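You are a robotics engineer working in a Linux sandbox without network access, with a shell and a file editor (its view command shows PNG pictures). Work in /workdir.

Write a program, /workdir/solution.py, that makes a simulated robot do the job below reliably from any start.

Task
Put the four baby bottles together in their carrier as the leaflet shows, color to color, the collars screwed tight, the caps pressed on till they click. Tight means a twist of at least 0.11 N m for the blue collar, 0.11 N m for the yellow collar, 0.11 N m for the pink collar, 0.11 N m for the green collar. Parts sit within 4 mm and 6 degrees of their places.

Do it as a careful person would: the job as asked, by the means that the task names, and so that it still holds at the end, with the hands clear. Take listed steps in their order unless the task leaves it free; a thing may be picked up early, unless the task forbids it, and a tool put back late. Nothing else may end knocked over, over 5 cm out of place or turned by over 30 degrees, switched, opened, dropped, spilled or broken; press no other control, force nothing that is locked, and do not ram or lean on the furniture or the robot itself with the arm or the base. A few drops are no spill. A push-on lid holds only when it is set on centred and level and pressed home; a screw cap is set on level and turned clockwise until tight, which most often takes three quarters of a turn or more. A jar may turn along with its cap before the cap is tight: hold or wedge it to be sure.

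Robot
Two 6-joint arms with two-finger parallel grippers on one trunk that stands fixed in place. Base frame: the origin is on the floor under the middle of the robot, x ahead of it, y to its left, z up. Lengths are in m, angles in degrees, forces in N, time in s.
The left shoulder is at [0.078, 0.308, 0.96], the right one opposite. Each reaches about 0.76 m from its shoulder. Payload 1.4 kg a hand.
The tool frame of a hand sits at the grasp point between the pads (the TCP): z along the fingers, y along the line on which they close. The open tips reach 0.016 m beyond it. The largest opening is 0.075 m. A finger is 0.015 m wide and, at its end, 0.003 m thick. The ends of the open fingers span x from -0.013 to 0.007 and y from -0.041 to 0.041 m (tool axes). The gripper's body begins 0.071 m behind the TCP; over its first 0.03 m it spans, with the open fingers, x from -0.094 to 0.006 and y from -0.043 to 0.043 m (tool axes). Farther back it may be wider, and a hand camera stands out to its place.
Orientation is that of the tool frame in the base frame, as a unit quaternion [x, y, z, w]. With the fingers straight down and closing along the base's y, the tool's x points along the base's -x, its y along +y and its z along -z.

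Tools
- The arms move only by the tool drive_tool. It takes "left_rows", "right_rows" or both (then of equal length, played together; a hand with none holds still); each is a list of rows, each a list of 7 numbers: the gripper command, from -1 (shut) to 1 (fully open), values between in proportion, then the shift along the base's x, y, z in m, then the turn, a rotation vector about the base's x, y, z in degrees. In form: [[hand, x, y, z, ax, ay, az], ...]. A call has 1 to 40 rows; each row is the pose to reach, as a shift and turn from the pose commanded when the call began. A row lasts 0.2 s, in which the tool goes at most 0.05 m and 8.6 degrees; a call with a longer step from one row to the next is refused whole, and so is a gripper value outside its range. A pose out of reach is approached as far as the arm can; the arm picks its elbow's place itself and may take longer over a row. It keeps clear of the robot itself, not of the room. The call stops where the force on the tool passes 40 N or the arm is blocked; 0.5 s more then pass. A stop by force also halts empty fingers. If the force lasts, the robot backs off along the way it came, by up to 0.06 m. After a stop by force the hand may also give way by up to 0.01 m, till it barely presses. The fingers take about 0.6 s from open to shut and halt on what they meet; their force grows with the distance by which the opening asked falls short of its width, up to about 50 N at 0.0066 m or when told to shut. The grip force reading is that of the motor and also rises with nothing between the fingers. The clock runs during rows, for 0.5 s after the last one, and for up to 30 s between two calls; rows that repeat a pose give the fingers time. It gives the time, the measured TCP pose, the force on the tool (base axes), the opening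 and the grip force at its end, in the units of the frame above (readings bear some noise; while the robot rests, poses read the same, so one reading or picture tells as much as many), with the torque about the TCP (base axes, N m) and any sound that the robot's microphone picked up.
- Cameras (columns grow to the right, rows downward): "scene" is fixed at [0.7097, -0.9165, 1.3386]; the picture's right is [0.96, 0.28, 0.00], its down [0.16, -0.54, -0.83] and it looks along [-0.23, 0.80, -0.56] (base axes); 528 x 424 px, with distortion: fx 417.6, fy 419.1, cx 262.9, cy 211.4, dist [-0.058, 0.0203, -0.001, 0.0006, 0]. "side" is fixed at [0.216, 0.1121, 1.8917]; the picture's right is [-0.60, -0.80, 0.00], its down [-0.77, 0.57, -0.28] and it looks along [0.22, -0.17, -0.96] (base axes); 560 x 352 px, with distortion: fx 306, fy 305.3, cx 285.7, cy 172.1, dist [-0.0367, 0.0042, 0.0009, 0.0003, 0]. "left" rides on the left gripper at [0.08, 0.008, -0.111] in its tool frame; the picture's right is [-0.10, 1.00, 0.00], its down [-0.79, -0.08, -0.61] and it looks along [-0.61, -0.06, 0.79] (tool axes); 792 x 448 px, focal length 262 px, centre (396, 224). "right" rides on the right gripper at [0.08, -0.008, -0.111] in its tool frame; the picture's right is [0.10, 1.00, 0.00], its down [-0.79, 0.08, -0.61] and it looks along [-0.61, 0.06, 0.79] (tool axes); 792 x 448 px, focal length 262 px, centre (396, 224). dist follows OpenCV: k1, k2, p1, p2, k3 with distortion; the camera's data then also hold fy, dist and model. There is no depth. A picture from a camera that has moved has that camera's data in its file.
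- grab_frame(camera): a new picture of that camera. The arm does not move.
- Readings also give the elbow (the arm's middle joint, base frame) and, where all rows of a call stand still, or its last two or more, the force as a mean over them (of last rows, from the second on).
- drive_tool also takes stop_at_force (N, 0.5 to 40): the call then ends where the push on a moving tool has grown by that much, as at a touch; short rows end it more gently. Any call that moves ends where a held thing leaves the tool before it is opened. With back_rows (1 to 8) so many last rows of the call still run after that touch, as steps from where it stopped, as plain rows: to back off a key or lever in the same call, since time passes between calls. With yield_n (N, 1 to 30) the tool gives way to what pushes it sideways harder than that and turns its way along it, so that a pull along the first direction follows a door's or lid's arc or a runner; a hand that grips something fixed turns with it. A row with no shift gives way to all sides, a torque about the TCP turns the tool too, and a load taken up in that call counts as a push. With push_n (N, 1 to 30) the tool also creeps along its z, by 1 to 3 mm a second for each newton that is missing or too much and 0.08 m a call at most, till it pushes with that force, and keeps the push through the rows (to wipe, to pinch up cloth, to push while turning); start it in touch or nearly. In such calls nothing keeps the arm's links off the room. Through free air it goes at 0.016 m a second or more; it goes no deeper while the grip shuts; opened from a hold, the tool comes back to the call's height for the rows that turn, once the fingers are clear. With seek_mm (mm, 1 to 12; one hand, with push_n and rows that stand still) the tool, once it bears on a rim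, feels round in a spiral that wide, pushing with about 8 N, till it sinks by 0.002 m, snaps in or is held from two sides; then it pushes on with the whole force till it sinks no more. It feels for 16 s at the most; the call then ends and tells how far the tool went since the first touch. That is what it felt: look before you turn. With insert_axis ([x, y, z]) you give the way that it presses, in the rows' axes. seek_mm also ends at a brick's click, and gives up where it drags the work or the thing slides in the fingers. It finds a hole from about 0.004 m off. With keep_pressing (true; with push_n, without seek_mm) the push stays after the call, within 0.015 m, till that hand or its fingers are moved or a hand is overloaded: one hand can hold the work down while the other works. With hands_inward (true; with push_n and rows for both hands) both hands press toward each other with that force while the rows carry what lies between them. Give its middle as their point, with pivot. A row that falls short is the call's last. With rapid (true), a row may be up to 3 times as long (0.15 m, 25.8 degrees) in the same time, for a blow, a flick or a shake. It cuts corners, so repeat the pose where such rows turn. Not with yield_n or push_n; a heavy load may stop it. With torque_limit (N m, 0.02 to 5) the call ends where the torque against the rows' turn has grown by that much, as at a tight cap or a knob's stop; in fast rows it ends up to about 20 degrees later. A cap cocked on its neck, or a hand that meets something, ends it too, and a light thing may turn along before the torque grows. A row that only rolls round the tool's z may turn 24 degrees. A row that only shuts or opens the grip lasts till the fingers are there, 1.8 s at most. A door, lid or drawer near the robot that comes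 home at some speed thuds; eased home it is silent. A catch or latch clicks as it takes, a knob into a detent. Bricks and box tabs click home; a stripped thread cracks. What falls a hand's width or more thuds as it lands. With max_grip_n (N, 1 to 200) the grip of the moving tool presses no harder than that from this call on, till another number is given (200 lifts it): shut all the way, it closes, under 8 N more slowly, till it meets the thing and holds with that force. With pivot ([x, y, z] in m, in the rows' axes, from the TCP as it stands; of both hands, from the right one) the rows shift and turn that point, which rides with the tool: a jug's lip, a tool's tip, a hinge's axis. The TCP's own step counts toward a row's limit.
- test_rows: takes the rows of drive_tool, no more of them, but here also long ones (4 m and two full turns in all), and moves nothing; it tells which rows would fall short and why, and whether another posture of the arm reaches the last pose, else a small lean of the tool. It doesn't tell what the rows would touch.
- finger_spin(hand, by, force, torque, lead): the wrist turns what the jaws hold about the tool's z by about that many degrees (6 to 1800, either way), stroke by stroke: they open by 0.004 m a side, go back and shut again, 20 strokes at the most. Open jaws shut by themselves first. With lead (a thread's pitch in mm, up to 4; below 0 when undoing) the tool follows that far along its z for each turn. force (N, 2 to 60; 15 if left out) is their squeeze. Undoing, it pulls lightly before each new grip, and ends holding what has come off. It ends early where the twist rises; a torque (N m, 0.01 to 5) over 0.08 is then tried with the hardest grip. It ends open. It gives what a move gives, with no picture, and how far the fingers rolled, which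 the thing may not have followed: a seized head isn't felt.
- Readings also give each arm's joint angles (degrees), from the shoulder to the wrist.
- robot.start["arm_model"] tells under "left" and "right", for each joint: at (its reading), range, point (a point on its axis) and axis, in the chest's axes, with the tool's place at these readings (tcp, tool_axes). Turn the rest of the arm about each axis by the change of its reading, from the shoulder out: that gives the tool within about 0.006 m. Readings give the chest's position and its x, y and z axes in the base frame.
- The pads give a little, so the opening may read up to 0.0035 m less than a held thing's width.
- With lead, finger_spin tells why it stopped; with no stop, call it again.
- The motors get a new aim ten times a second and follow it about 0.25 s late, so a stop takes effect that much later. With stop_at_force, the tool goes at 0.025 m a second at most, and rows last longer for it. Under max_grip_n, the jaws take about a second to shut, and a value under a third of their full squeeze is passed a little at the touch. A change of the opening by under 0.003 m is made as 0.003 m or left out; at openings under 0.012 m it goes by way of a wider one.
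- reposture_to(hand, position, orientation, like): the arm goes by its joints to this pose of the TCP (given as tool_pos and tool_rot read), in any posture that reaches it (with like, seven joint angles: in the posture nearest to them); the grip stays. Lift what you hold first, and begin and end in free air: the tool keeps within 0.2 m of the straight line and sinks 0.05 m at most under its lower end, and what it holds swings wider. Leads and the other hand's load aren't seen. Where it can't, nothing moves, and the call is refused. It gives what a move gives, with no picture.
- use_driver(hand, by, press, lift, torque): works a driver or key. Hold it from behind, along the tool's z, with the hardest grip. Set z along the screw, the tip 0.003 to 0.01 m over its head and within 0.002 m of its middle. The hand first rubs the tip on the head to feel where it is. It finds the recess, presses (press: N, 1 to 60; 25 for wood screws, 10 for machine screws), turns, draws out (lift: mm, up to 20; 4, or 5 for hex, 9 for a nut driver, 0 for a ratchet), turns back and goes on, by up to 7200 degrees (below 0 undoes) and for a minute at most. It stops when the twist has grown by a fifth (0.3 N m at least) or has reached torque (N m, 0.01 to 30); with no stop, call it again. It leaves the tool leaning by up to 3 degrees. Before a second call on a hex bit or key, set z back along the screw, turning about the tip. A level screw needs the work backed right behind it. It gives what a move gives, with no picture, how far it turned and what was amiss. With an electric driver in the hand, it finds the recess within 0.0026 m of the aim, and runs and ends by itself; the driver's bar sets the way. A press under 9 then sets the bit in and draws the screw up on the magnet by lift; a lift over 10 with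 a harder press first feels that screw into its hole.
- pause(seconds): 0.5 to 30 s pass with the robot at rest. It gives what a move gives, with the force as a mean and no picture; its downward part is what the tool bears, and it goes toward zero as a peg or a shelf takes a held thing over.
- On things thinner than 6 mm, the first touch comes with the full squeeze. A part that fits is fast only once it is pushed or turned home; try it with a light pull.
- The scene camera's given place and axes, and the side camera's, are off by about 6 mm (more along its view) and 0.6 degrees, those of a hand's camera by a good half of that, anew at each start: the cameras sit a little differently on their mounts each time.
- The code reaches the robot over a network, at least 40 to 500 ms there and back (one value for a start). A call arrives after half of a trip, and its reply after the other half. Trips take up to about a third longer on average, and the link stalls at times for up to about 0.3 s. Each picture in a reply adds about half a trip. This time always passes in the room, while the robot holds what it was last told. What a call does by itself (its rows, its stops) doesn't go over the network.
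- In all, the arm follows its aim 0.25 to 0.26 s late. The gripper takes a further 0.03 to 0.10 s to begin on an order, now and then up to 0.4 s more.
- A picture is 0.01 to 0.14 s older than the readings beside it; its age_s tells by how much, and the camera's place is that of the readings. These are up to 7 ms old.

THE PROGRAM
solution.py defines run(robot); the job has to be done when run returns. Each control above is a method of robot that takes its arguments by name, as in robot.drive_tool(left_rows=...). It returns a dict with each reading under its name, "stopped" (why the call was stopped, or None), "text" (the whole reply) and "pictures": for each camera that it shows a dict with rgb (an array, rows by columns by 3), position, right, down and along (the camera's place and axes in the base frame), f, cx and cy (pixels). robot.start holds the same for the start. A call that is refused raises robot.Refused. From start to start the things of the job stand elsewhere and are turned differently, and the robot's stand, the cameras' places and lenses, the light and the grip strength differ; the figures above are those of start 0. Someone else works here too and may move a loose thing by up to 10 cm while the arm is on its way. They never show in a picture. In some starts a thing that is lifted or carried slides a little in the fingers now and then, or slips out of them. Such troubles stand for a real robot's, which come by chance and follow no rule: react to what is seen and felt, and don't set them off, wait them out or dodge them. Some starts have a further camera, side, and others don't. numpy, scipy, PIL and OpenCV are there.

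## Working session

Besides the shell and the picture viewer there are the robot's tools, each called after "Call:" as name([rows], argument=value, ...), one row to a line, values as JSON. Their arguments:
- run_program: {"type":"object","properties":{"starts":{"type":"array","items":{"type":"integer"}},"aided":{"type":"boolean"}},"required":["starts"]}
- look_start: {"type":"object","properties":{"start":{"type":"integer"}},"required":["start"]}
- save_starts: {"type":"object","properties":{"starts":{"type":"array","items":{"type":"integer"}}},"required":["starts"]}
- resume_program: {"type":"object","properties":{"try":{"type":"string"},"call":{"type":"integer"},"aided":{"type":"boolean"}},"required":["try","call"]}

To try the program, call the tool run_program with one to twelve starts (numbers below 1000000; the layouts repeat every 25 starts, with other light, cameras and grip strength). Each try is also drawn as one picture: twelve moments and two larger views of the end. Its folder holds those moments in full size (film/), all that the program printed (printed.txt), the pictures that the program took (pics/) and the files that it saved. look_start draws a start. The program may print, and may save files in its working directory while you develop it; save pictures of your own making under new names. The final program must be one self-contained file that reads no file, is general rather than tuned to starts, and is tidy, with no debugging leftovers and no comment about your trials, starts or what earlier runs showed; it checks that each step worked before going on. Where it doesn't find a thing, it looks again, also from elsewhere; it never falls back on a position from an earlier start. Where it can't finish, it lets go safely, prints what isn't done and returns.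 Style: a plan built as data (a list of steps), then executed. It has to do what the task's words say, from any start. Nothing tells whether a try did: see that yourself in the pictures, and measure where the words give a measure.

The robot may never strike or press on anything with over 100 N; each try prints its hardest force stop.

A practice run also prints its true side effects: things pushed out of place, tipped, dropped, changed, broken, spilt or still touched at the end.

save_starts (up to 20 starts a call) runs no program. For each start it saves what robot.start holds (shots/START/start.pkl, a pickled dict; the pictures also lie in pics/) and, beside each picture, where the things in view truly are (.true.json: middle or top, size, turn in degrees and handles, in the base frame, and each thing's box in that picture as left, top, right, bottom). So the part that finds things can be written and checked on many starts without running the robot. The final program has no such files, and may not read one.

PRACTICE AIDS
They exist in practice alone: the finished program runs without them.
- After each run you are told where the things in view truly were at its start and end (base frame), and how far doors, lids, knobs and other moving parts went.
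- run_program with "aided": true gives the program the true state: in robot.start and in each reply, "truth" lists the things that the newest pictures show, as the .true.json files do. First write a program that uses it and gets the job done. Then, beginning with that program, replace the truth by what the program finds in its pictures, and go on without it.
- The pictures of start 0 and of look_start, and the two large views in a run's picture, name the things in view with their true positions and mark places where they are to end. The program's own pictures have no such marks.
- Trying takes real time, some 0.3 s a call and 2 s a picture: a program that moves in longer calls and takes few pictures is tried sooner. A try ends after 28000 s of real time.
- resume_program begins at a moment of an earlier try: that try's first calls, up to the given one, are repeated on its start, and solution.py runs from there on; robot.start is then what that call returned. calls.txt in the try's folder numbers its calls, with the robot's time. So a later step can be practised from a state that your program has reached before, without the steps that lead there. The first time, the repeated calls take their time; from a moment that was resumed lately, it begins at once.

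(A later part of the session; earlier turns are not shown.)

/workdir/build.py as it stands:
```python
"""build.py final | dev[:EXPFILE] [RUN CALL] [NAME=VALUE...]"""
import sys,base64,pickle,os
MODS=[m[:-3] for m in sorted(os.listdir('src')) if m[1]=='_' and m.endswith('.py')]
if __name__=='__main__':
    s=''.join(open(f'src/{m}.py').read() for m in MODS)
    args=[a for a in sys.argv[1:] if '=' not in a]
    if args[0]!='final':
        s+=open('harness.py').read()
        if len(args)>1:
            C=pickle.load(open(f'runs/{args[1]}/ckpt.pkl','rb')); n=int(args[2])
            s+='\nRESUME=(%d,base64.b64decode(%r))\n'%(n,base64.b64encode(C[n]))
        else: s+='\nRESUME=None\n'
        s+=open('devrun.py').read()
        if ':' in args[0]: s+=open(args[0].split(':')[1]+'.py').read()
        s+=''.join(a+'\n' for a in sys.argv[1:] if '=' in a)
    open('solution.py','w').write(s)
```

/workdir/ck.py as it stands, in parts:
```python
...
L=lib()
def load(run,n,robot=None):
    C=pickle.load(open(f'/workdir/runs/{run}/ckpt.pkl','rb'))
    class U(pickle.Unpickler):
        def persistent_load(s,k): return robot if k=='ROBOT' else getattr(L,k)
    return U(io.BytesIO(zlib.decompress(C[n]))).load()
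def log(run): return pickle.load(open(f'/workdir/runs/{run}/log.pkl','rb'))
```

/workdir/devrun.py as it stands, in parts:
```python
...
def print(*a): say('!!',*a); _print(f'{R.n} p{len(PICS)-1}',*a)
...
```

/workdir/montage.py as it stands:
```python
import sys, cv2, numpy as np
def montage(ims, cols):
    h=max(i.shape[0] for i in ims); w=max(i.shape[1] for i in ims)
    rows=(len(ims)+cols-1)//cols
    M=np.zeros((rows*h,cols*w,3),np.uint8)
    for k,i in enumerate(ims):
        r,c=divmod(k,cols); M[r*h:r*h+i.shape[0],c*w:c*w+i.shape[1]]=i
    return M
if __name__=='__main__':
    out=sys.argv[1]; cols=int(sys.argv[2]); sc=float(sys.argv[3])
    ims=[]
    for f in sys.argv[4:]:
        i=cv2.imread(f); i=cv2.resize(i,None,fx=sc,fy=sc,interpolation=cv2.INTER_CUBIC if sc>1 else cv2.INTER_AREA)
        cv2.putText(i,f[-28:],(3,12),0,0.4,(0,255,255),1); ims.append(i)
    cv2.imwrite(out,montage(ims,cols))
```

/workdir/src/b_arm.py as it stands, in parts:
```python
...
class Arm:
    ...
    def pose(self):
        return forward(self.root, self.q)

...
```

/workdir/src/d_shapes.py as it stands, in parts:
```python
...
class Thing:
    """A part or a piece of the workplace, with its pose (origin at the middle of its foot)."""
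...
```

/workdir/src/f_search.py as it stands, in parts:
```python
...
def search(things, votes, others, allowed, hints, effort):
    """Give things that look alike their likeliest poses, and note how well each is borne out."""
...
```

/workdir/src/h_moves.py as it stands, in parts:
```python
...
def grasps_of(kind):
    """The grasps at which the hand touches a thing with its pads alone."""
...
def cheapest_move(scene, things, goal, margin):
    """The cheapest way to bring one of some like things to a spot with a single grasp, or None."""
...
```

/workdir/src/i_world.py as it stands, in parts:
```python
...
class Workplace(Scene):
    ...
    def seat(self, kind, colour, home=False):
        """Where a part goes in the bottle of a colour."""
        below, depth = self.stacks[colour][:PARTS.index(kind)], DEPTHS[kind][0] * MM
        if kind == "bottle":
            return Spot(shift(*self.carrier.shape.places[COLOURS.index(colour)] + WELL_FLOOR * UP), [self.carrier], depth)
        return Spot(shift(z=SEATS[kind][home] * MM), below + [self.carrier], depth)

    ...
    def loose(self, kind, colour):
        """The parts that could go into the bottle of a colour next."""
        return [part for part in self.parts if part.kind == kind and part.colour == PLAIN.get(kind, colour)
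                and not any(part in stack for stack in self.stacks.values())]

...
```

```bash
cd /workdir && cat harness.py devrun.py pics.py full.py ck.py | head -220; ls runs/028_start114 | head; grep -n "Could not" runs/028_start11[2-9]/printed.txt runs/028_start120/printed.txt | cut -c1-170
```

```text
# ---- dev harness
import pickle,time,io,zlib,base64
np.set_printoptions(precision=1,suppress=True,linewidth=170)
PICS=[];REPLIES=[];CKPT={};DETAIL=[]
def dumps(obj):
    G=globals()
    class P(pickle.Pickler):
        def persistent_id(s,o):
            if type(o).__name__ in('Spy','FakeRobot','Robot'): return 'ROBOT'
            if isinstance(o,type) and G.get(o.__name__) is o and o.__module__==Thing.__module__: return o.__name__
    b=io.BytesIO(); P(b).dump(obj); return zlib.compress(b.getvalue(),1)
def loads(data,robot):
    G=globals()
    class U(pickle.Unpickler):
        def persistent_load(s,n): return robot if n=='ROBOT' else G[n]
    return U(io.BytesIO(zlib.decompress(data))).load()

class Spy:
    def __init__(s,r,n=0): s.r=r; s.start=r.start; s.Refused=r.Refused; s.n=n; s.truth=r.start.get('truth',[]); s.t=0
    def __getattr__(s,name):
        def f(**k):
            s.n+=1; o=getattr(s.r,name)(**k)
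            if o.get('truth'): s.truth=o['truth']
            if name!='grab_frame':
                s.t=o.get('time_s',s.t); o.pop('pictures',None)
                REPLIES.append((s.n,name,k,{a:b for a,b in o.items() if a!='truth'}))
                extra=[l for l in o['text'].split('\n') if not l.startswith(('left_','right_','time_s','chest','stops so far')) and 'joints allow a turn' not in l]
                if any(extra): say('   ##',' | '.join(extra)[:300])
            return o
        return f
R=H=None; _print=print
def say(*a): DETAIL.append(f'{R.n} t{R.t:.0f} p{len(PICS)-1} '+' '.join(map(str,a)))
def print(*a): say('!!',*a); _print(f'{R.n} p{len(PICS)-1}',*a)
def true_of(th):
    c=[t for t in R.truth if th.kind in t['name'].split()[-1] and (th.colour not in COLOURS or th.colour in t['name'])]
    if not c or th.pose is None: return ''
    m=th.middle+(th.kind=='carrier')*.015*UP; t=min(c,key=lambda t:np.linalg.norm(m-t['centre'])); d=(m-t['centre'])*1e3
    return f" T{d} tilt {th.tilt/DEG:.0f}/{t['tilt']}" if np.linalg.norm(d)<40 or th.colour in COLOURS else ' T?'
def wrap(cls,name):
    def deco(g):
        f=getattr(cls,name); setattr(cls,name,lambda *a,**k:g(f,*a,**k))
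    return deco
def snap(): return [(t.kind,t.colour,t.pose.copy()) for t in H.world.things if t.pose is not None]
@wrap(Arm,'look')
def _(f,a):
    v=f(a); PICS.append(dict(hand=a.name,angles=v.angles,opening=v.opening,pose=v.pose,mount=a.mount,note='',things=[],n=R.n,truth=R.truth,focal=v.focal,all=snap(),fits=[])); return v
@wrap(Workplace,'fit')
def _(f,w,th,views,leeway,moves):
    t0=time.process_time(); o=f(w,th,views,leeway,moves); new=replace(th,pose=o.pose); held=any(a.load is th for a in w.arms); P=PICS[-1]
    R3=views[0].tool[:3,:3].T if held else np.eye(3)
    say(f"   {'hold' if held else 'sight'} {th} s{o.support:.2f} n{o.edges} p{paint_match(new,views,w.standing(th))[0]:.2f} d{R3@(new.middle-th.middle)*1e3} a{angle_between(new.pose[:3,2],th.pose[:3,2])/DEG:.1f}"+true_of(new)+(' MULTI' if time.process_time()-t0>.25 else ''))
    P['fits'].append(dict(thing=(th.kind,th.colour,th.pose.copy()),riders=[(t.kind,t.colour,t.pose.copy()) for t in w.riders(th)],pose=o.pose,support=o.support,held=held))
    P['things']+=[(t.kind,t.colour,o.pose@invert(th.pose)@t.pose) for t in [th,*w.riders(th)]]; P['note']+=f'{th.kind[:3]}{o.support:.2f} '; return o
@wrap(Workplace,'sits')
def _(f,w,part,colour,views,*l):
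    o=f(w,part,colour,views,*l); seat=w.seat(part.kind,colour,part in w.fast).pose; tr=replace(part,pose=seat); O=w.standing(part); V=best_views(tr,views,O,6)
    fit=fit_edges(tr,V,O,[2*MM]*3+[3*DEG]*3,3,9); tr.pose=fit.pose; miss=apply(invert(seat)@fit.pose,part.shape.middle)-part.shape.middle
    say(f'   sits {part} {o} s{fit.support:.2f} n{fit.edges} miss{miss*1e3} a{angle_between(fit.pose[:3,2],seat[:3,2])/DEG:.1f}'+true_of(tr))
    PICS[-1]['things'].insert(0,(part.kind,part.colour,fit.pose)); PICS[-1]['note']+=f'sits{o}'; return o
@wrap(Workplace,'locate')
def _(f,w,views):
    lost=[t for t in w.things if t.pose is None]; f(w,views)
    say('located',[f'{t} {"NONE" if t.pose is None else np.round(t.middle*1e3)}' for t in lost if len(lost)<15 or t.pose is None])
@wrap(Arm,'shut')
def _(f,a,force): f(a,force); say(f'   shut {a.opening*1e3:.1f} f{a.reply[a.name+"_grasp_force"]} z{a.pose[2,3]*1e3:.1f}')
@wrap(Arm,'bear')
def _(f,a,P,F): f(a,P,F); say(f'   bear {np.reshape(F,(-1,3))[-1]} F{a.force} Mz{a.moment[2]:.2f} d{(a.pose[:3,3]-P[-1][:3,3])*1e3}')
@wrap(Arm,'slide')
def _(f,a,goal,speed=.5,**k):
    f(a,goal,speed,**k)
    if speed<.16: say(f'   slid miss{(a.pose[:3,3]-goal[:3,3])*1e3} F{a.force}')
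@wrap(Hands,'take')
def _(f,h,m): say(f'  take {m.thing} {m.arm.name} cost{m.cost:.1f} w{m.grasp.width*1e3:.0f} lean{np.arctan2(m.grasp.pose[0,2],-m.grasp.pose[2,2])/DEG:.0f} at{m.thing.middle*1e3} tilt{m.thing.tilt/DEG:.0f} lane{m.stop.lane*1e3} open{m.stop.opening*1e3:.0f}'); f(h,m)
@wrap(Hands,'lay')
def _(f,h,a,spot): say(f'  lay {a.load} at{spot.pose[:3,3]*1e3}'); f(h,a,spot)
def ckpt(h,label): CKPT[R.n]=dumps(h); say('CKPT',label)
for _n in('fetch','put','screw','press','inspect'):
    @wrap(Hands,_n)
    def _(f,h,kind,colour,_n=_n):
        ckpt(h,f'{_n} {kind} {colour}')
        if R.n>=STOP_AT or (_n,kind) == STOP_STEP: raise KeyboardInterrupt
        f(h,kind,colour)
@wrap(Hands,'get_clear')
def _(f,h): say('CLEAR'); f(h)
@wrap(Hands,'survey')
def _(f,h):
    say('SURVEY')
    if h.surveys>=MAX_SURVEYS: raise KeyboardInterrupt
    return f(h)
STOP_AT=1500; MAX_SURVEYS=4; STOP_STEP=None; EXPERIMENT=None
_run=run; _init=Hands.__init__
def run(robot):
    global R,H
    R=Spy(robot,RESUME[0] if RESUME else 0)
    def init(h,r):
        global H
        H=h
        if RESUME: h.__dict__.update(loads(RESUME[1],R).__dict__); Hands.explore=lambda *a:None; Hands.fetch=Hands.fetch if RESUME[0]<62 else Hands.explore
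        else: _init(h,r)
    Hands.__init__=init
    try: EXPERIMENT(Hands(R)) if EXPERIMENT else _run(R)
    except KeyboardInterrupt: pass
    finally:
        _print(f'calls {R.n} t{R.t:.0f} cpu {time.process_time():.0f}')
        pickle.dump((PICS,REPLIES),open('log.pkl','wb')); pickle.dump(CKPT,open('ckpt.pkl','wb')); open('detail.txt','w').write('\n'.join(DETAIL)+'\n')
"""pics.py RUN OUT half size idx... : zoomed overlay of logged shots around their things (half<=0 whole picture)"""
from dev import *
from build import MODS
from montage import montage
import cv2
L=lib(*MODS,'debug')
def load(run):
    P,R=pickle.load(open(f'runs/{run}/log.pkl','rb')); F=sorted((f for f in glob.glob(f'runs/{run}/pics/*.png') if not f.split('/')[-1].startswith('000_')),key=lambda f:int(f.split('/')[-1].split('_')[0]))[-len(P):]
    for e,f in zip(P,F): e['file']=f
    return P,R
def view(e):
    a=L.Arm(FakeRobot(0),e['hand']); a.mount=e['mount']
    return L.View(a,cv2.imread(e['file'])[...,::-1].copy(),e['focal'],np.array([395.5,223.5]),e['angles'],e['opening'],e['pose'])
if __name__=='__main__':
  P,R=load(sys.argv[1]); half,size=float(sys.argv[3]),int(sys.argv[4]); idx=[]
  for x in sys.argv[5:]: idx+=list(range(int(x.split('-')[0]),int(x.split('-')[-1])+1))
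  ims=[]
  for i in idx:
    e=P[i]; v=view(e); T=[L.Thing(*x) for x in e['things']]; c=T[0].middle if T else v.tool[:3,3]
    im=L.overlay(v,T,c,half,size) if half>0 else cv2.resize(v.rgb[...,::-1],(size,size*448//792)); cv2.putText(im,f"{i} {e['note']}",(3,14),0,.45,(0,255,255),1); ims.append(im)
  cv2.imwrite(sys.argv[2],montage(ims,max(1,1600//size)))
"""full.py RUN OUT idx...: whole pictures with all things overlaid"""
from pics import *
P,R=load(sys.argv[1]); ims=[]
for i in map(int,sys.argv[3:]):
    e=P[i]; v=view(e); T=[L.Thing(*x) for x in e['all']]; im=v.rgb[...,::-1].copy()
    for t in T:
        p=L.apply(t.pose,L.visible_contour(v,t,T)[0])
        for a,b in v.project(p).clip(-99,9999): cv2.circle(im,(int(a*4),int(b*4)),2,(0,0,255),-1,cv2.LINE_AA,2)
    cv2.putText(im,f"{i} {e['note']}",(3,14),0,.45,(0,255,255),1); ims.append(im)
cv2.imwrite(sys.argv[2],montage(ims,2))
"""load checkpoints offline: L,H=load('026_start102',604)"""
import pickle,io,zlib,types,sys,os
import numpy as np
np.set_printoptions(precision=1,suppress=True,linewidth=190)
def lib():
    m=types.ModuleType('lib'); sys.modules['lib']=m
    for f in sorted(os.listdir('/workdir/src')):
        if f[1]=='_' and f.endswith('.py'): exec(compile(open('/workdir/src/'+f).read(),'/workdir/src/'+f,'exec'),m.__dict__)
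    return m
L=lib()
def load(run,n,robot=None):
    C=pickle.load(open(f'/workdir/runs/{run}/ckpt.pkl','rb'))
    class U(pickle.Unpickler):
        def persistent_load(s,k): return robot if k=='ROBOT' else getattr(L,k)
    return U(io.BytesIO(zlib.decompress(C[n]))).load()
def log(run): return pickle.load(open(f'/workdir/runs/{run}/log.pkl','rb'))
calls.txt
ckpt.pkl
detail.txt
film
film.png
log.pkl
pics
printed.txt
solution.py
runs/028_start112/printed.txt:1:655 p137 Could not screw the green collar: the green collar does not sit right.
runs/028_start112/printed.txt:2:734 p171 Could not put the pink tube: the tube or the carrier is not to be seen.
runs/028_start112/printed.txt:3:792 p199 Could not put the pink bottle: the bottle or the carrier is not to be seen.
runs/028_start112/printed.txt:4:850 p227 Could not put the pink bottle: the bottle or the carrier is not to be seen.
runs/028_start112/printed.txt:5:908 p255 Could not put the pink bottle: the bottle or the carrier is not to be seen.
runs/028_start112/printed.txt:6:966 p283 Could not put the pink bottle: the bottle or the carrier is not to be seen.
runs/028_start113/printed.txt:1:60 p27 Could not fetch the carrier: the carrier cannot be brought within reach.
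runs/028_start113/printed.txt:2:60 p27 Could not fetch the carrier: the carrier cannot be brought within reach.
runs/028_start113/printed.txt:3:60 p27 Could not fetch the carrier: the carrier cannot be brought within reach.
runs/028_start113/printed.txt:4:174 p58 Could not put the yellow tube: the teal tube does not show in the fingers as it should.
runs/028_start114/printed.txt:1:173 p57 Could not put the yellow tube: stopped in row 3 (left hand): the held thing left the tool; the commanded pose is now the measured 
runs/028_start114/printed.txt:2:274 p96 Could not put the yellow tube: no grasp brings the tube to its seat.
runs/028_start114/printed.txt:3:274 p96 Could not put the yellow tube: no grasp brings the tube to its seat.
runs/028_start114/printed.txt:4:274 p96 Could not put the yellow tube: no grasp brings the tube to its seat.
runs/028_start114/printed.txt:5:274 p96 Could not put the yellow tube: no grasp brings the tube to its seat.
runs/028_start114/printed.txt:6:380 p121 Could not put the pink nipple: the beige nipple does not go onto its seat.
runs/028_start114/printed.txt:7:477 p155 Could not put the green nipple: the beige nipple does not go onto its seat.
runs/028_start114/printed.txt:8:568 p190 Could not put the green nipple: the beige nipple does not show in the fingers as it should.
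runs/028_start114/printed.txt:9:665 p224 Could not put the green nipple: the beige nipple does not go onto its seat.
runs/028_start114/printed.txt:10:762 p258 Could not put the green nipple: the beige nipple does not go onto its seat.
runs/028_start115/printed.txt:1:345 p102 Could not put the green nipple: the beige nipple does not go onto its seat.
runs/028_start115/printed.txt:2:350 p102 Could not recover: stopped in row 5 (left hand): the held thing left the tool; the commanded pose is now the measured one.
runs/028_start117/printed.txt:1:209 p69 Could not put the green tube: the fingers did not get hold of the teal tube.
runs/028_start117/printed.txt:2:276 p98 Could not put the green tube: the fingers did not get hold of the teal tube.
runs/028_start118/printed.txt:1:88 p35 Could not put the blue bottle: the white carrier is not where it was.
runs/028_start118/printed.txt:2:297 p103 Could not put the green tube: stopped in row 8 (left hand): the held thing left the tool; the commanded pose is now the measured 
runs/028_start119/printed.txt:1:62 p28 Could not fetch the carrier: the white carrier is not where it was.
runs/028_start119/printed.txt:2:271 p98 Could not put the green tube: no grasp brings the tube to its seat.
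runs/028_start119/printed.txt:3:271 p98 Could not put the green tube: no grasp brings the tube to its seat.
runs/028_start119/printed.txt:4:271 p98 Could not put the green tube: no grasp brings the tube to its seat.
runs/028_start119/printed.txt:5:271 p98 Could not put the green tube: no grasp brings the tube to its seat.
runs/028_start119/printed.txt:6:271 p98 Could not put the green tube: no grasp brings the tube to its seat.
runs/028_start119/printed.txt:7:271 p98 Could not put the green tube: no grasp brings the tube to its seat.
runs/028_start119/printed.txt:8:271 p98 Could not put the green tube: no grasp brings the tube to its seat.
runs/028_start119/printed.txt:9:271 p98 Could not put the green tube: no grasp brings the tube to its seat.
runs/028_start119/printed.txt:10:271 p98 Could not put the green tube: no grasp brings the tube to its seat.
runs/028_start120/printed.txt:1:221 p72 Could not put the green tube: no grasp brings the tube to its seat.
runs/028_start120/printed.txt:2:221 p72 Could not put the green tube: no grasp brings the tube to its seat.
runs/028_start120/printed.txt:3:221 p72 Could not put the green tube: no grasp brings the tube to its seat.
runs/028_start120/printed.txt:4:221 p72 Could not put the green tube: no grasp brings the tube to its seat.
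runs/028_start120/printed.txt:5:590 p130 Could not put the blue cap: the blue cap is not where it was.
```

```bash
cd /workdir && export OMP_NUM_THREADS=1 && awk '$1>=345 && $1<=385' runs/028_start114/detail.txt | cut -c1-190; python pics.py 028_start114 /tmp/a.png 0.05 400 117-121 153-155
```

```text
345 t753 p114    slid miss[-0.1  1.2  6. ] F[1.6 0.5 5.9]
348 t757 p115    sight yellow bottle s0.61 n169 p0.97 d[-1.1 -0.1  0.7] a0.4 T[-1.7  0.5  1.5] tilt 0/0
348 t757 p115    sits beige nipple True s0.55 n120 miss[-0.7 -0.2  1.6] a0.0 T[-2.9 -1.1  3.3] tilt 0/0
348 t757 p115 CKPT put nipple pink
348 t757 p115   take beige nipple right cost0.0 w27 lean0 at[ 243.6 -333.1  770. ] tilt0 lane[ 0.  0. 48.] open43
350 t763 p116    sight beige nipple s0.54 n123 p1.01 d[ 2.  -0.3  1. ] a0.0 T[ 0.6 -0.4  1. ] tilt 0/0
353 t770 p116    slid miss[-0.1 -0.7  0.1] F[-0.8  0.7  1.8]
354 t773 p116    shut 26.2 f7.1 z770.0
356 t775 p117    hold beige nipple s0.60 n87 p0.90 d[ 1.4 -0.2 -2. ] a0.9 T[-1.1  1.7  1.3] tilt 1/1
356 t775 p117   lay beige nipple at[ 393.4 -126.3  870.1]
358 t780 p118    hold beige nipple s0.62 n89 p0.84 d[ 1.4 -0.1 -1.4] a0.5 T[-3.3 -1.8  3.5] tilt 1/1
358 t780 p118    sight pink bottle s0.52 n211 p0.87 d[-0.6  1.7 -0. ] a0.2 T[-1.   0.3 -0.1] tilt 0/0
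360 t782 p119    hold beige nipple s0.61 n88 p0.84 d[-0.5 -0.   0.5] a0.2 T[-1.3 -1.2  2.8] tilt 0/1
360 t782 p119    sight pink bottle s0.57 n172 p0.87 d[ 1.3 -0.3 -0.1] a0.4 T[ 0.4 -0.  -0.1] tilt 0/0
363 t789 p119    slid miss[-0.9  0.7  6.5] F[2.6 0.8 6.6]
367 t801 p120    hold beige nipple s0.57 n84 p0.85 d[ 0.6 -0.1 -0.5] a0.8 T[-2.5 -1.8  2.7] tilt 1/0
367 t801 p120    sight pink bottle s0.54 n171 p0.87 d[-1.2  0.1 -0.3] a0.3 T[-1.8 -0.9 -0.4] tilt 0/0
370 t807 p120    slid miss[-0.2 -0.9  7. ] F[2.9 1.6 6.5]
374 t819 p121    hold beige nipple s0.58 n83 p0.86 d[-0.1  0.1  0.3] a1.0 T[-2.5 -0.6  2.4] tilt 1/0
374 t819 p121    sight pink bottle s0.50 n175 p0.87 d[ 0.1  0.3 -0. ] a0.4 T[-0.7  0.4 -0.5] tilt 0/0 MULTI
377 t826 p121    slid miss[-1.   0.6  6.9] F[4.8 0.6 7.4]
380 t838 p121 !! Could not put the pink nipple: the beige nipple does not go onto its seat.
380 t838 p121 CLEAR
381 t839 p121    shut 26.2 f6.5 z905.1
385 t848 p121    slid miss[-0.9 -0.1  3.4] F[3.7 2.9 3.9]
```

View /tmp/a.png

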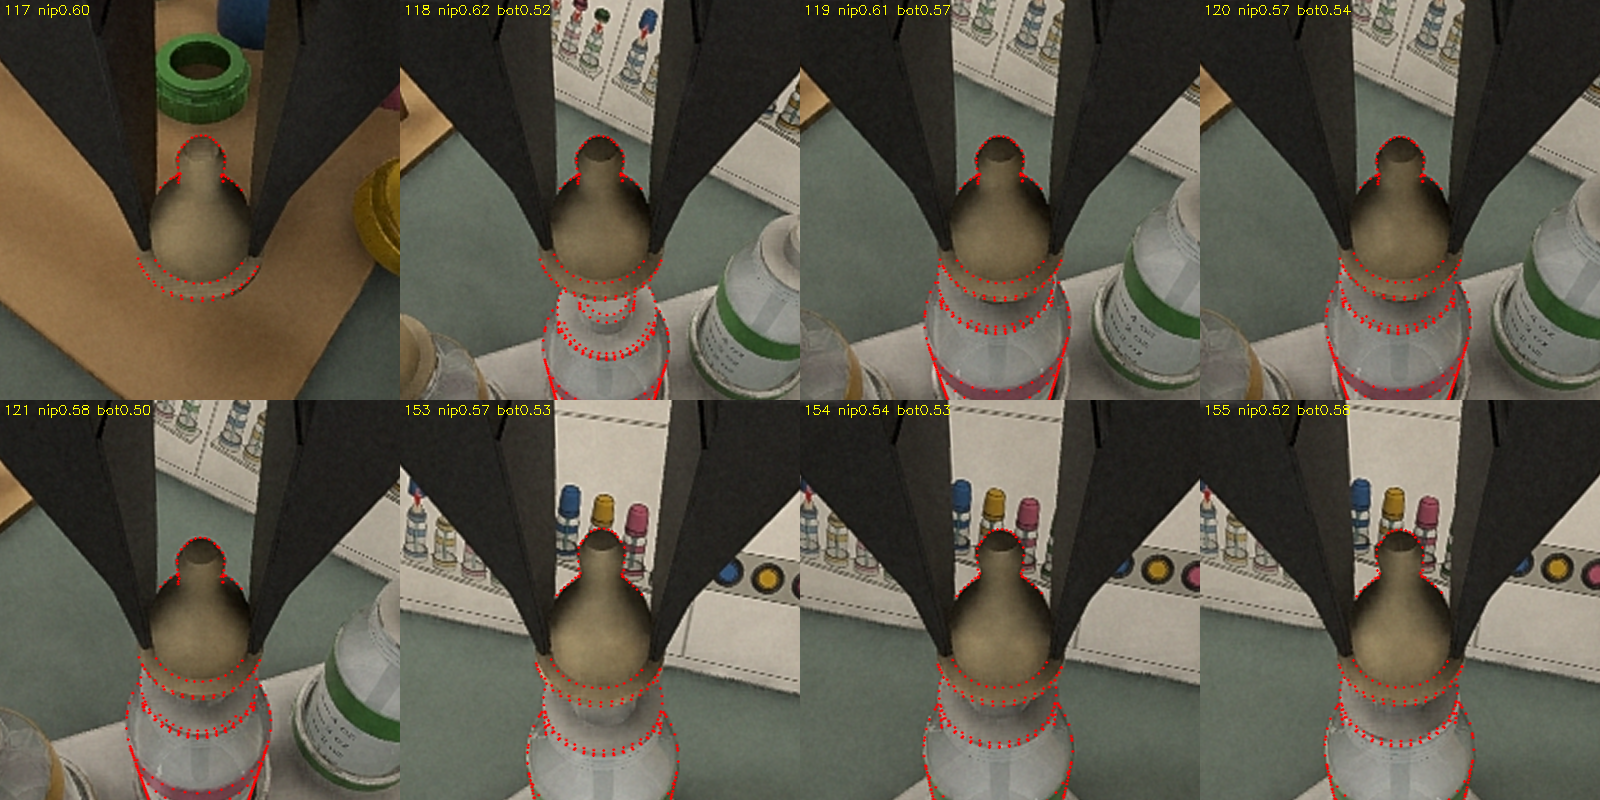

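```bash
cd /workdir && export OMP_NUM_THREADS=1 && cat > t40.py <<'E'
from ck import *
import glob,collections
S=collections.defaultdict(list)
for run in sorted(glob.glob('runs/02[68]_start*')):
    P,R=log(run[5:])
    for e in P:
        for f in e['fits']:
            k,c,_=f['thing']
            if k=='carrier' or f['support']<.4: continue
            th=L.Thing(k,c,f['pose'])
            cand=[t for t in e['truth'] if k in t['name'].split()[-1] and (c not in L.COLOURS or c in t['name'])]
            if not cand: continue
            t=min(cand,key=lambda t:np.linalg.norm(th.middle-t['centre'])); d=th.middle-t['centre']
            if np.linalg.norm(d)>.008: continue
            ray=th.middle-e['pose'][:3,3]; dist=np.linalg.norm(ray); ray/=dist
            S[k,f['held'],len(f['riders'])].append((d@ray*1e3,dist*1e3,d@f['pose'][:3,2]*1e3,np.linalg.norm(d-(d@ray)*ray)*1e3,d[2]*1e3))
for k in sorted(S):
    a=np.array(S[k]); print(k,len(a),'along ray %.1f+-%.1f'%(a[:,0].mean(),a[:,0].std()),'dist %.0f'%a[:,1].mean(),'own axis %.1f'%a[:,2].mean(),'across %.1f'%a[:,3].mean(),'z %.1f+-%.1f'%(a[:,4].mean(),a[:,4].std()))
print(P[60]['truth'])
E
python t40.py; grep -h "slid miss" runs/028_start1*/detail.txt | wc -l
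```

```text
('bottle', False, 0) 119 along ray -0.1+-0.8 dist 235 own axis -0.0 across 1.2 z -0.1+-0.8
('bottle', False, 1) 161 along ray -0.1+-1.0 dist 298 own axis -0.1 across 1.2 z -0.1+-1.0
('bottle', False, 2) 120 along ray -0.3+-1.2 dist 284 own axis -0.0 across 1.2 z -0.0+-1.2
('bottle', False, 3) 168 along ray -0.4+-1.1 dist 298 own axis 0.1 across 1.2 z 0.1+-1.1
('bottle', False, 4) 73 along ray 0.3+-1.2 dist 321 own axis -0.4 across 1.1 z -0.4+-1.0
('bottle', True, 0) 132 along ray 0.1+-0.9 dist 152 own axis -0.0 across 1.2 z -0.1+-1.0
('cap', False, 0) 7 along ray 0.5+-0.6 dist 182 own axis -0.7 across 0.9 z -0.7+-0.7
('cap', True, 0) 21 along ray 1.9+-1.4 dist 146 own axis -2.1 across 1.6 z -2.1+-1.4
('collar', False, 0) 18 along ray 0.0+-0.7 dist 183 own axis 0.3 across 1.1 z 0.2+-0.5
('collar', True, 0) 56 along ray 1.3+-1.3 dist 146 own axis -1.3 across 1.3 z -1.3+-1.3
('nipple', False, 0) 44 along ray -0.8+-0.8 dist 175 own axis 0.5 across 1.2 z 0.5+-0.5
('nipple', True, 0) 141 along ray -2.0+-1.6 dist 137 own axis 1.1 across 1.3 z 1.1+-1.3
('tube', False, 0) 62 along ray 0.4+-0.9 dist 199 own axis -0.1 across 1.7 z -0.6+-0.7
('tube', True, 0) 138 along ray 0.8+-1.3 dist 165 own axis -0.3 across 1.5 z -0.7+-1.3
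[{'name': 'bottle carrier', 'centre': [0.356, 0.022, 0.758], 'size': [0.33, 0.09, 0.036], 'yaw': -132.0, 'tilt': 0, 'foot_top_z': [0.74, 0.776]}, {'name': 'blue baby bottle', 'centre': [0.438, 0.114, 0.809], 'size': [0.052, 0.053, 0.118], 'yaw': 9.0, 'tilt': 0, 'foot_top_z': [0.75, 0.868]}, {'name': 'vent tube', 'centre': [0.221, 0.236, 0.756], 'size': [0.036, 0.036, 0.114], 'yaw': -105.0, 'tilt': 87, 'foot_top_z': [0.731, 0.781]}, {'name': 'bottle nipple', 'centre': [0.262, -0.185, 0.77], 'size': [0.035, 0.035, 0.042], 'yaw': -93.0, 'tilt': 0, 'foot_top_z': [0.749, 0.791]}, {'name': 'yellow baby bottle', 'centre': [0.384, 0.053, 0.809], 'size': [0.052, 0.053, 0.118], 'yaw': -132.0, 'tilt': 0, 'foot_top_z': [0.75, 0.868]}, {'name': 'vent tube', 'centre': [0.439, 0.114, 0.825], 'size': [0.036, 0.036, 0.114], 'yaw': 68.0, 'tilt': 0, 'foot_top_z': [0.768, 0.882]}, {'name': 'bottle nipple', 'centre': [0.345, -0.155, 0.77], 'size': [0.035, 0.035, 0.042], 'yaw': 115.0, 'tilt': 0, 'foot_top_z': [0.749, 0.791]}, {'name': 'pink baby bottle', 'centre': [0.329, -0.008, 0.809], 'size': [0.052, 0.053, 0.118], 'yaw': -132.0, 'tilt': 0, 'foot_top_z': [0.75, 0.868]}, {'name': 'vent tube', 'centre': [0.322, 0.432, 0.758], 'size': [0.036, 0.036, 0.114], 'yaw': -19.0, 'tilt': 79, 'foot_top_z': [0.726, 0.79]}, {'name': 'bottle nipple', 'centre': [0.384, -0.26, 0.77], 'size': [0.035, 0.035, 0.042], 'yaw': -173.0, 'tilt': 0, 'foot_top_z': [0.749, 0.791]}, {'name': 'green baby bottle', 'centre': [0.275, -0.07, 0.809], 'size': [0.052, 0.053, 0.118], 'yaw': -18.0, 'tilt': 0, 'foot_top_z': [0.75, 0.868]}, {'name': 'vent tube', 'centre': [0.212, 0.466, 0.757], 'size': [0.036, 0.036, 0.114], 'yaw': 57.0, 'tilt': 77, 'foot_top_z': [0.722, 0.791]}, {'name': 'bottle nipple', 'centre': [0.452, -0.205,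 0.77], 'size': [0.035, 0.035, 0.042], 'yaw': -175.0, 'tilt': 0, 'foot_top_z': [0.749, 0.791]}, {'name': 'blue collar', 'centre': [0.452, -0.269, 0.758], 'size': [0.048, 0.049, 0.019], 'yaw': -6.0, 'tilt': 0, 'foot_top_z': [0.749, 0.768]}, {'name': 'blue bottle cap', 'centre': [0.295, -0.405, 0.77], 'size': [0.047, 0.048, 0.05], 'yaw': -33.0, 'tilt': 13, 'foot_top_z': [0.738, 0.802]}, {'name': 'yellow collar', 'centre': [0.245, -0.265, 0.758], 'size': [0.048, 0.049, 0.019], 'yaw': 90.0, 'tilt': 0, 'foot_top_z': [0.749, 0.768]}]
379
```

```bash
cd /workdir && export OMP_NUM_THREADS=1 && cat > t41.py <<'E'
import re,glob,collections,numpy as np
S=collections.defaultdict(list)
for run in sorted(glob.glob('runs/02[68]_start*')):
    kind=None
    for l in open(run+'/detail.txt'):
        m=re.search(r' lay \w+ (\w+) at\[(.*)\]',l)
        if m: kind=m[1]; z=float(m[2].split()[2]); onseat=z>749.5 and (kind=='bottle' and z<752 or kind=='tube' and 767<z<771 or z>850)
        if 'CKPT' in l or 'take' in l or 'CLEAR' in l: kind=None
        m=re.search(r'slid miss\[(.*?)\] F\[(.*?)\]',l)
        if m and kind and onseat: S[kind].append((float(m[1].split()[2])-4,float(m[2].split()[2])))
for k,v in S.items(): print(k,np.sort(np.array(v)[:,0]).round(1).tolist())
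E
python t41.py; awk '$1>=195 && $1<=280' runs/028_start117/detail.txt | cut -c1-190
```

```text
bottle [-0.8, -0.7, -0.5, -0.5, -0.3, -0.2, -0.2, 0.0, 0.0, 0.0, 0.1, 0.1, 0.1, 0.1, 0.2, 0.4, 0.6, 0.6, 0.6, 0.9, 0.9, 1.1, 1.1, 1.3, 1.3, 1.4, 1.8, 2.8, 4.1]
tube [-2.5, -2.1, -1.7, -1.5, -1.4, -1.4, -1.3, -1.2, -1.1, -1.1, -1.0, -0.9, -0.5, -0.4, -0.3, -0.2, 0.0, 0.0, 0.1, 0.3, 0.3, 0.4, 0.5, 0.5, 0.6, 0.6, 0.7, 0.8, 1.1, 1.2, 1.4, 1.9, 2.8, 2.9]
nipple [-2.8, -2.5, -2.4, -2.1, -2.0, -1.2, -0.8, -0.6, -0.5, -0.4, -0.1, -0.1, 0.0, 0.0, 0.0, 0.1, 0.1, 0.3, 0.6, 0.6, 0.6, 0.7, 0.9, 0.9, 0.9, 1.2, 1.2, 1.4, 1.4, 1.5, 1.6, 1.7, 1.8, 2.0, 2.0, 2.1, 2.3, 2.3, 2.5, 2.8, 2.9, 2.9, 2.9, 3.0, 3.0, 3.0, 3.1, 3.2, 3.7, 3.7, 4.0, 6.8, 10.3, 14.4, 14.6]
collar [-3.1, -2.5, -2.5, -2.2, -1.7, -1.6, -1.6, -1.6, -1.6, -1.4, -1.4, -1.3, -1.2, -1.2, -1.0, -0.9, -0.9, -0.7, -0.7, -0.6, -0.6, -0.5, -0.5, -0.4, -0.3, -0.3, 0.0, 0.0, 0.3, 0.3, 0.4, 0.6, 0.7, 1.8, 7.7]
cap [-3.9, -3.6, -3.5, -3.2, -2.8, -2.7, -2.6, -2.5, -2.3, -2.3, -2.2, -2.1, -2.0, -2.0, -1.9, -1.8, -1.6, -0.6, 0.1, 0.4, 0.5, 0.9, 1.1, 1.8, 2.5, 2.7, 4.4, 4.4]
195 t363 p66    hold teal tube s0.66 n94 p0.92 d[ 0.   0.  -0.1] a0.0 T[ 1.3 -0.9  0.6] tilt 0/0
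195 t363 p66    sight pink bottle s0.66 n165 p0.91 d[-0.3  0.4  0.2] a0.4 T[-1.   0.   1.4] tilt 0/0
197 t368 p66    slid miss[ 0.8 -2.4  2.7] F[-0.2  0.9  3. ]
200 t372 p67    sits teal tube False s0.70 n50 miss[-0.3 -1.  -0.8] a0.6 T[-1.9 -0.9  1.2] tilt 1/0
202 t374 p68    sight pink bottle s0.55 n177 p0.94 d[-0.7 -0.2  0.6] a0.3 T[-1.7 -0.1  2. ] tilt 0/0
202 t374 p68    sits teal tube True s0.65 n143 miss[ 0.9  0.3 -2.6] a0.9 T[-1.  -1.8  0. ] tilt 1/0
202 t374 p68 CKPT put tube green
202 t374 p68   take teal tube left cost3.7 w20 lean90 at[513.7 270.4 756.6] tilt88 lane[ 0.  0. 48.] open36
204 t378 p69    sight teal tube s0.72 n122 p0.77 d[-0.7  0.7 -0.4] a1.0 T[-3.   0.1  0.2] tilt 89/87
207 t383 p69    slid miss[-0.4 -0.8  0.2] F[-0.6  0.   0.8]
209 t387 p69    shut 26.7 f11.3 z764.4
209 t387 p69 !! Could not put the green tube: the fingers did not get hold of the teal tube.
209 t387 p69 CLEAR
211 t390 p69 SURVEY
269 t476 p97    sight blue bottle s0.56 n632 p0.99 d[ 0.2 -1.  -0.4] a1.2 T[-1.7 -0.1  0.4] tilt 1/0
269 t476 p97    sits teal tube True s0.60 n534 miss[ 0.6  0.5 -0.4] a0.7 T[-1.7 -1.4  0.5] tilt 1/0
269 t476 p97    sight yellow bottle s0.60 n765 p0.93 d[ 0.2 -3.5  0.3] a0.7 T[-1.7 -0.5  0.2] tilt 1/0
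269 t476 p97    sits teal tube True s0.64 n591 miss[ 0.1 -0.7 -0.4] a0.6 T[-2.2 -1.7  0.4] tilt 1/0
269 t476 p97    sight pink bottle s0.62 n926 p0.92 d[ 1.3 -1.3 -0.3] a0.5 T[-1.7 -0.8  0.3] tilt 1/0
269 t476 p97    sits teal tube True s0.66 n599 miss[-0.4  0.2 -0.5] a0.2 T[-1.5 -1.3  0.4] tilt 1/0
269 t476 p97    sight white carrier s0.59 n4031 p0.89 d[ 0.  -0.6 -0. ] a0.2 T[-1.6 -0.7 -0. ] tilt 0/0 MULTI
269 t476 p97    sits green bottle True s0.60 n1172 miss[-1.7 -0.   0. ] a0.8 T[-1.8  0.3  0.3] tilt 1/0
269 t476 p97 located []
269 t476 p97 CKPT put tube green
269 t476 p97   take teal tube left cost5.6 w20 lean90 at[510.8 268.8 756.6] tilt88 lane[ 0.  0. 48.] open36
271 t492 p98    sight teal tube s0.71 n122 p0.77 d[-1.6 -0.2 -0.5] a1.3 T[-3.7 -1.4  0.1] tilt 89/87
274 t498 p98    slid miss[ 0.  -0.5  8.4] F[2.2 0.7 2.8]
276 t500 p98    shut 34.3 f9.9 z771.0
276 t500 p98 !! Could not put the green tube: the fingers did not get hold of the teal tube.
276 t500 p98 CLEAR
278 t504 p98 SURVEY
```

```bash
cd /workdir && export OMP_NUM_THREADS=1 && awk '$1>=278 && $1<=360' runs/028_start117/detail.txt | grep -v "sight\|sits" | cut -c1-190; python pics.py 028_start117 /tmp/a.png 0.09 520 69 98 127; cat > t42.py <<'E'
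from ck import *
H=load('028_start117',202)
w=H.world
m=L.cheapest_move(w,w.loose('tube','green'),w.seat('tube','green'),.004)
print(m.cost,m.grasp.pose*[1,1,1,1e3]); print(np.round(m.stop.pose*[1,1,1,1e3],2).tolist()); print(np.round(m.thing.pose*[1,1,1,1e3],2).tolist())
for g in L.grasps_of('tube'): print(round(g.width*1e3),round(np.arctan2(g.pose[0,2],-g.pose[2,2])/L.DEG),end='; ')
E
python t42.py
```

```text
278 t504 p98 SURVEY
336 t587 p126 located []
336 t587 p126 CKPT put tube green
336 t587 p126   take teal tube left cost2.9 w36 lean113 at[507.7 269.6 756.6] tilt88 lane[ 0.  0. 56.] open52
341 t610 p127    slid miss[-0.1 -1.9  0.5] F[ 0.8 -0.1  1.4]
342 t612 p127    shut 34.8 f9.3 z762.7
344 t614 p128    hold teal tube s0.68 n104 p0.22 d[-0.3  0.2  2.8] a2.6 T[-2.4 -0.   0. ] tilt 86/85
344 t614 p128   lay teal tube at[472.  136.4 743.7]
346 t618 p129    hold teal tube s0.67 n104 p0.40 d[-0.4 -0.1  0.6] a0.1 T[-1.3 -2.  -0.2] tilt 81/80
349 t624 p129    slid miss[ 0.6 -0.6  1.1] F[-0.8  0.7  2.3]
352 t627 p130   take teal tube right cost0.9 w20 lean-38 at[471.2  82.3 751.7] tilt82 lane[ 0.  0. 40.] open36
358 t641 p131    slid miss[-0.2  0.1  1.8] F[ 0.3 -0.1  1.9]
359 t644 p131    shut 18.1 f12.5 z764.6
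3.73776657715324 [[   0.     0.     1.    -8.5]
 [   0.     1.     0.     0. ]
 [  -1.     0.     0.   109.6]
 [   0.     0.     0.  1000. ]]
[[-0.91, -0.39, 0.17, 559.89], [-0.42, 0.86, -0.3, 295.17], [-0.03, -0.34, -0.94, 766.31], [0.0, 0.0, 0.0, 1000.0]]
[[0.16, -0.39, 0.91, 462.07], [-0.27, 0.86, 0.42, 246.39], [-0.95, -0.31, 0.03, 754.69], [0.0, 0.0, 0.0, 1000.0]]
20 -60; 20 -52; 20 -45; 20 -38; 20 -30; 20 -22; 20 -15; 20 -7; 20 0; 20 7; 20 15; 20 23; 20 30; 20 38; 20 45; 20 52; 20 60; 20 68; 20 75; 20 82; 20 90; 36 -128; 36 -120; 36 -113; 36 -105; 36 -97; 36 -90; 36 -82; 36 -75; 36 -67; 36 -60; 36 -52; 36 -45; 36 -38; 36 -30; 36 -22; 36 -15; 36 -7; 36 0; 36 7; 36 15; 36 23; 36 30; 36 38; 36 45; 36 52; 36 60; 36 68; 36 75; 36 82; 36 90; 36 98; 36 105; 36 113; 36 120; 36 128; 36 135; 36 142; 36 150; 36 158; 36 165; 8 -172; 8 -165; 8 -157; 8 -150; 8 -142; 8 -135; 8 -128; 8 -120; 8 -113; 8 -105; 8 -97; 8 -90; 8 -82; 8 -75; 8 -67; 8 -60; 8 -52; 8 -45; 8 -38; 8 -30; 8 82; 8 90; 8 98; 8 105; 8 113; 8 120; 8 128; 8 135; 8 142; 8 150; 8 158; 8 165; 8 172; 8 180; 
```

View /tmp/a.png

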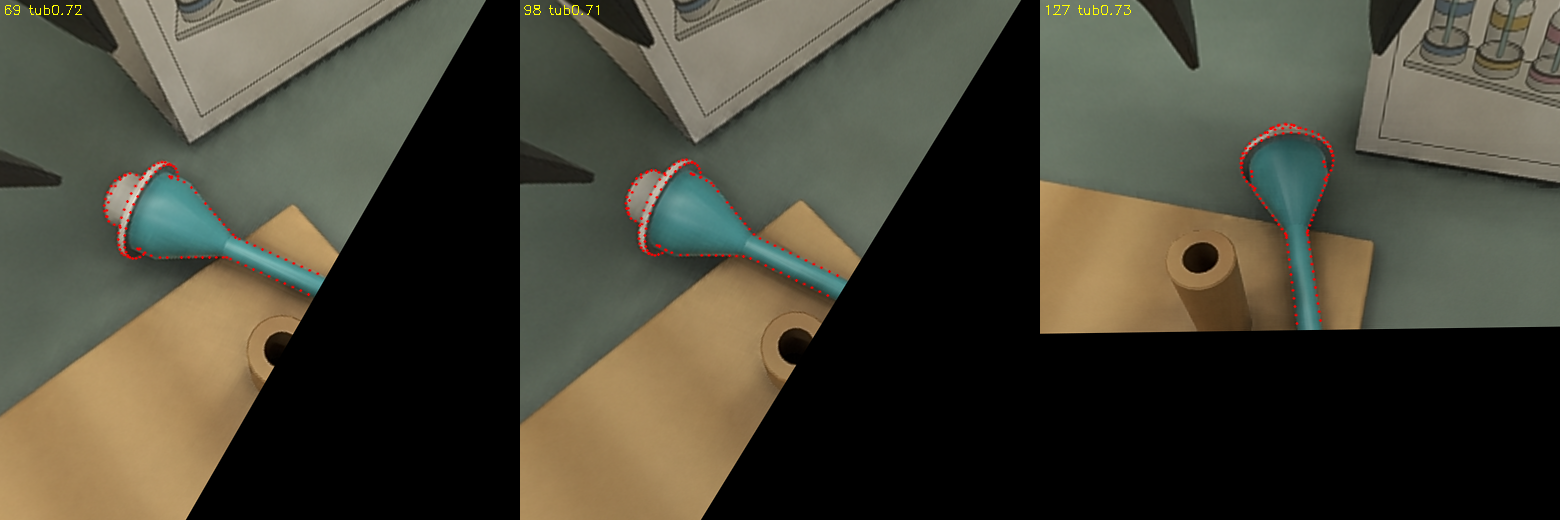

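```bash
cd /workdir && export OMP_NUM_THREADS=1 && cat maps.py truth.py dry.py; ls shots | tr '\n' ' '; ls runs
```

```text
import cv2,numpy as np
COL=dict(blue=(220,120,40),yellow=(30,210,230),pink=(170,110,240),green=(60,180,60),white=(255,255,255),teal=(200,200,40),beige=(150,190,220),wood=(60,100,140))
def draw(L,things,title='',s=330,extra=None,hull=None):
    im=np.full((int(.8*s),int(1.56*s),3),40,np.uint8); px=lambda p:np.round(np.c_[(.86-p[:,1])*s,(.85-p[:,0])*s]).astype(np.int32)
    if hull is not None: cv2.fillConvexPoly(im,px(hull),(70,80,70))
    for y in(-.3,.3):
        for r,c in((.44,(0,140,0)),(.6,(0,90,140))): cv2.circle(im,tuple(px(np.array([[.06,y]]))[0]),int(r*s),c,1)
    for t in sorted(things,key=lambda t:t.kind in L.PARTS or t.kind=='peg'):
        if t.pose is None: continue
        P=L.apply(t.pose,t.shape.surface(.006)[0]); c=(110,110,110) if t.kind=='leaflet' else (20,50,80) if t.kind=='peg' else COL[t.colour]
        if t.kind=='tube':
            for p in px(P): cv2.circle(im,tuple(p),1,c,-1)
        else: cv2.fillConvexPoly(im,cv2.convexHull(px(P)),c)
        if t.kind=='carrier':
            for p,k in zip(px(L.apply(t.pose,t.shape.places)),L.COLOURS): cv2.circle(im,tuple(p),int(.028*s),COL[k],1)
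        if t.kind in('collar','cap','bottle'): cv2.putText(im,{'collar':'o','cap':'c','bottle':'B'}[t.kind]+('!' if t.tilt>.2 else ''),tuple(px(t.middle[None])[0]+[-4,4]),0,.35,(0,0,0),1)
    if extra: extra(im,px)
    cv2.putText(im,title,(3,14),0,.45,(255,255,255),1); return im
import json,glob,numpy as np
def truth(i):
    out=[]
    for f in sorted(glob.glob(f'shots/{i}/pics/*.true.json')):
        for t in json.load(open(f))['things']:
            if not any(o['name']==t['name'] and np.allclose(o['centre'],t['centre'],atol=1e-4) for o in out): out.append(t)
    return out
if __name__=='__main__':
  for i in range(25):
    T=truth(i)
    print('---',i,len(T))
    print('; '.join(f"{t['name'].replace('baby ','').replace('bottle ','')} {t['centre'][0]:.2f},{t['centre'][1]:.2f},{t['centre'][2]:.3f} y{t['yaw']:.0f} t{t['tilt']}" for t in sorted(T,key=lambda t:t['name'].split()[-1])))
"""kinematic dry run over dev worlds: dry.py [-v] idx..."""
from dev import *
from build import MODS
import io,contextlib
L=lib(*MODS,'debug'); from lib import *
exec(open('harness.py').read(),L.__dict__)
VERB='-v' in sys.argv; G=types.SimpleNamespace(t=0,calls=0,looks=0,s='',width=0,turn=0)
def send(a,commands,grips=None,**o):
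    grips=np.broadcast_to(a.grip if grips is None else grips,len(commands)); G.t+=.2*len(commands)+.9; G.calls+=1
    P=forward(a.nominal_root,np.array([a.command,*commands]))
    assert np.linalg.norm(np.diff(P[:,:3,3],axis=0),axis=1).max()<.05 and np.linalg.norm(rotvec_of(P[1:]@invert(P[:-1])),axis=1).max()<8.6*DEG
    for c in commands: a.reading=np.clip(a.reading,c-FRICTION_LAG,c+FRICTION_LAG)
    a.command=np.array(commands[-1]); a.grip=float(grips[-1]); a.opening=G.width if a.grip==-1 else (a.grip+1)/2*FULL_OPEN
Arm.send=send
def look(a): G.looks+=1; G.t+=.3
Arm.look=look
_bear=Arm.bear
def bear(a,P,F):
    _bear(a,P,0*np.asarray(F)); a.moment=np.array([0,0,.3 if np.linalg.norm(np.reshape(F,(-1,3))[-1])>25 else .05]); a.heard='snap'
Arm.bear=bear
Workplace.sight=Workplace.sight_load=Workplace.review=lambda *a:None
def sits(w,part,colour,views,l=1): part.pose=w.seat(part.kind,colour,part in w.fast).pose; return True
Workplace.sits=sits
Hands.survey=lambda h:h.park(); Hands.explore=lambda *a:None
_take=Hands.take
def take(h,m):
    G.width=m.grasp.width; lean=np.arctan2(m.grasp.pose[0,2],-m.grasp.pose[2,2])/DEG
    G.s+=f' {m.thing.kind[:3]}{m.arm.name[0].upper()}{m.cost:.1f}'+(f'/{lean:.0f}°' if abs(lean)>20 else '')+(f'/w{m.grasp.width*1e3:.0f}' if m.thing.kind in ZONES and abs(m.grasp.width*1e3-ZONES[m.thing.kind][0][0])>1 else ''); _take(h,m)
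Hands.take=take
_shunt=Hands.shunt
def shunt(h,m,spot): G.s+=' ['; _shunt(h,m,spot); G.s+=f' ->{spot.pose[0,3]:.2f},{spot.pose[1,3]:.2f} t{m.thing.tilt/DEG:.0f}]'
Hands.shunt=shunt
_stroke=Hands.stroke
def stroke(h,*a): o=_stroke(h,*a); G.width=.048; G.s+=f' S{o[0].name[0].upper()}{len(o[1])*6}'; return o
Hands.stroke=stroke
def pr(*a): G.s+=' !!'+' '.join(map(str,a))+'!!'
L.print=pr
def setup(p):
    r=FakeRobot(layout(p)); r.Refused=ZeroDivisionError; W=L.loads(open(f'runs/{p}/world.pkl','rb').read(),r); global J; J=Job(r); h=J.hands; h.arms=W.arms; h.world=W
    W.cluttered=W.clutter.query(W.floor+.03*UP,distance_upper_bound=.04)[0]<1
    for a in h.arms:
        a.reading=a.parked-a.offset; a.command=a.reading.copy(); a.moment=np.zeros(3); a.shunned=[]; a.astray=False
    for t in W.parts: t.pose=W.grounded(t)
    return h
if __name__=='__main__':
  from maps import draw
  import cv2
  for i in [int(x) for x in sys.argv[1:] if x[0]!='-']:
    p=DEV[i]; h=setup(p); W=h.world; G.t=G.calls=G.looks=0; G.s=''; t0=time.time()
    im=[draw(L,W.things,str(layout(p)))]
    if '-c' in sys.argv:
        c0=carrier_costs(W,W.carrier,W.carrier.pose[None])[0]
        try: h.fetch('carrier','')
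        except Failed as e: pr(e)
        G.s+=f' cost {c0:.1f}->{carrier_costs(W,W.carrier,W.carrier.pose[None])[0]:.1f} {reaches(W,apply(W.carrier.pose,W.carrier.shape.places))}'.replace('\n','')
        cv2.imwrite(f'tmp/m{i:02d}.png',draw(L,W.things,str(layout(p))))
    else:
        try: J.work(); J.finish()
        except Exception as e:
            import traceback; traceback.print_exc()
    print(f'L{layout(p)} cpu{time.time()-t0:.0f} t{G.t:.0f} calls{G.calls} looks{G.looks}:',G.s,flush=True)
0 1 10 11 12 13 14 15 16 17 18 19 2 20 21 22 23 24 3 4 5 6 7 8 9 003_start0
004_start0
005_start0
005_start1
005_start2
006_start1
006_start2
006_start3
006_start4
007_start2
007_start5
008_start2
009_start0
009_start1
010_start1
011_start16
011_start21
012_start100
012_start101
012_start102
012_start103
012_start104
012_start105
012_start106
012_start107
012_start108
012_start109
012_start110
012_start111
013_start111
014_start111
015_start111
016_start111
017_start111
018_start111
019_start111
020_start111
021_start111
022_start111
023_start102
023_start111
024_start111
025_start100
026_start102
026_start111
027_start100
028_start112
028_start113
028_start114
028_start115
028_start117
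028_start118
028_start119
028_start120
```

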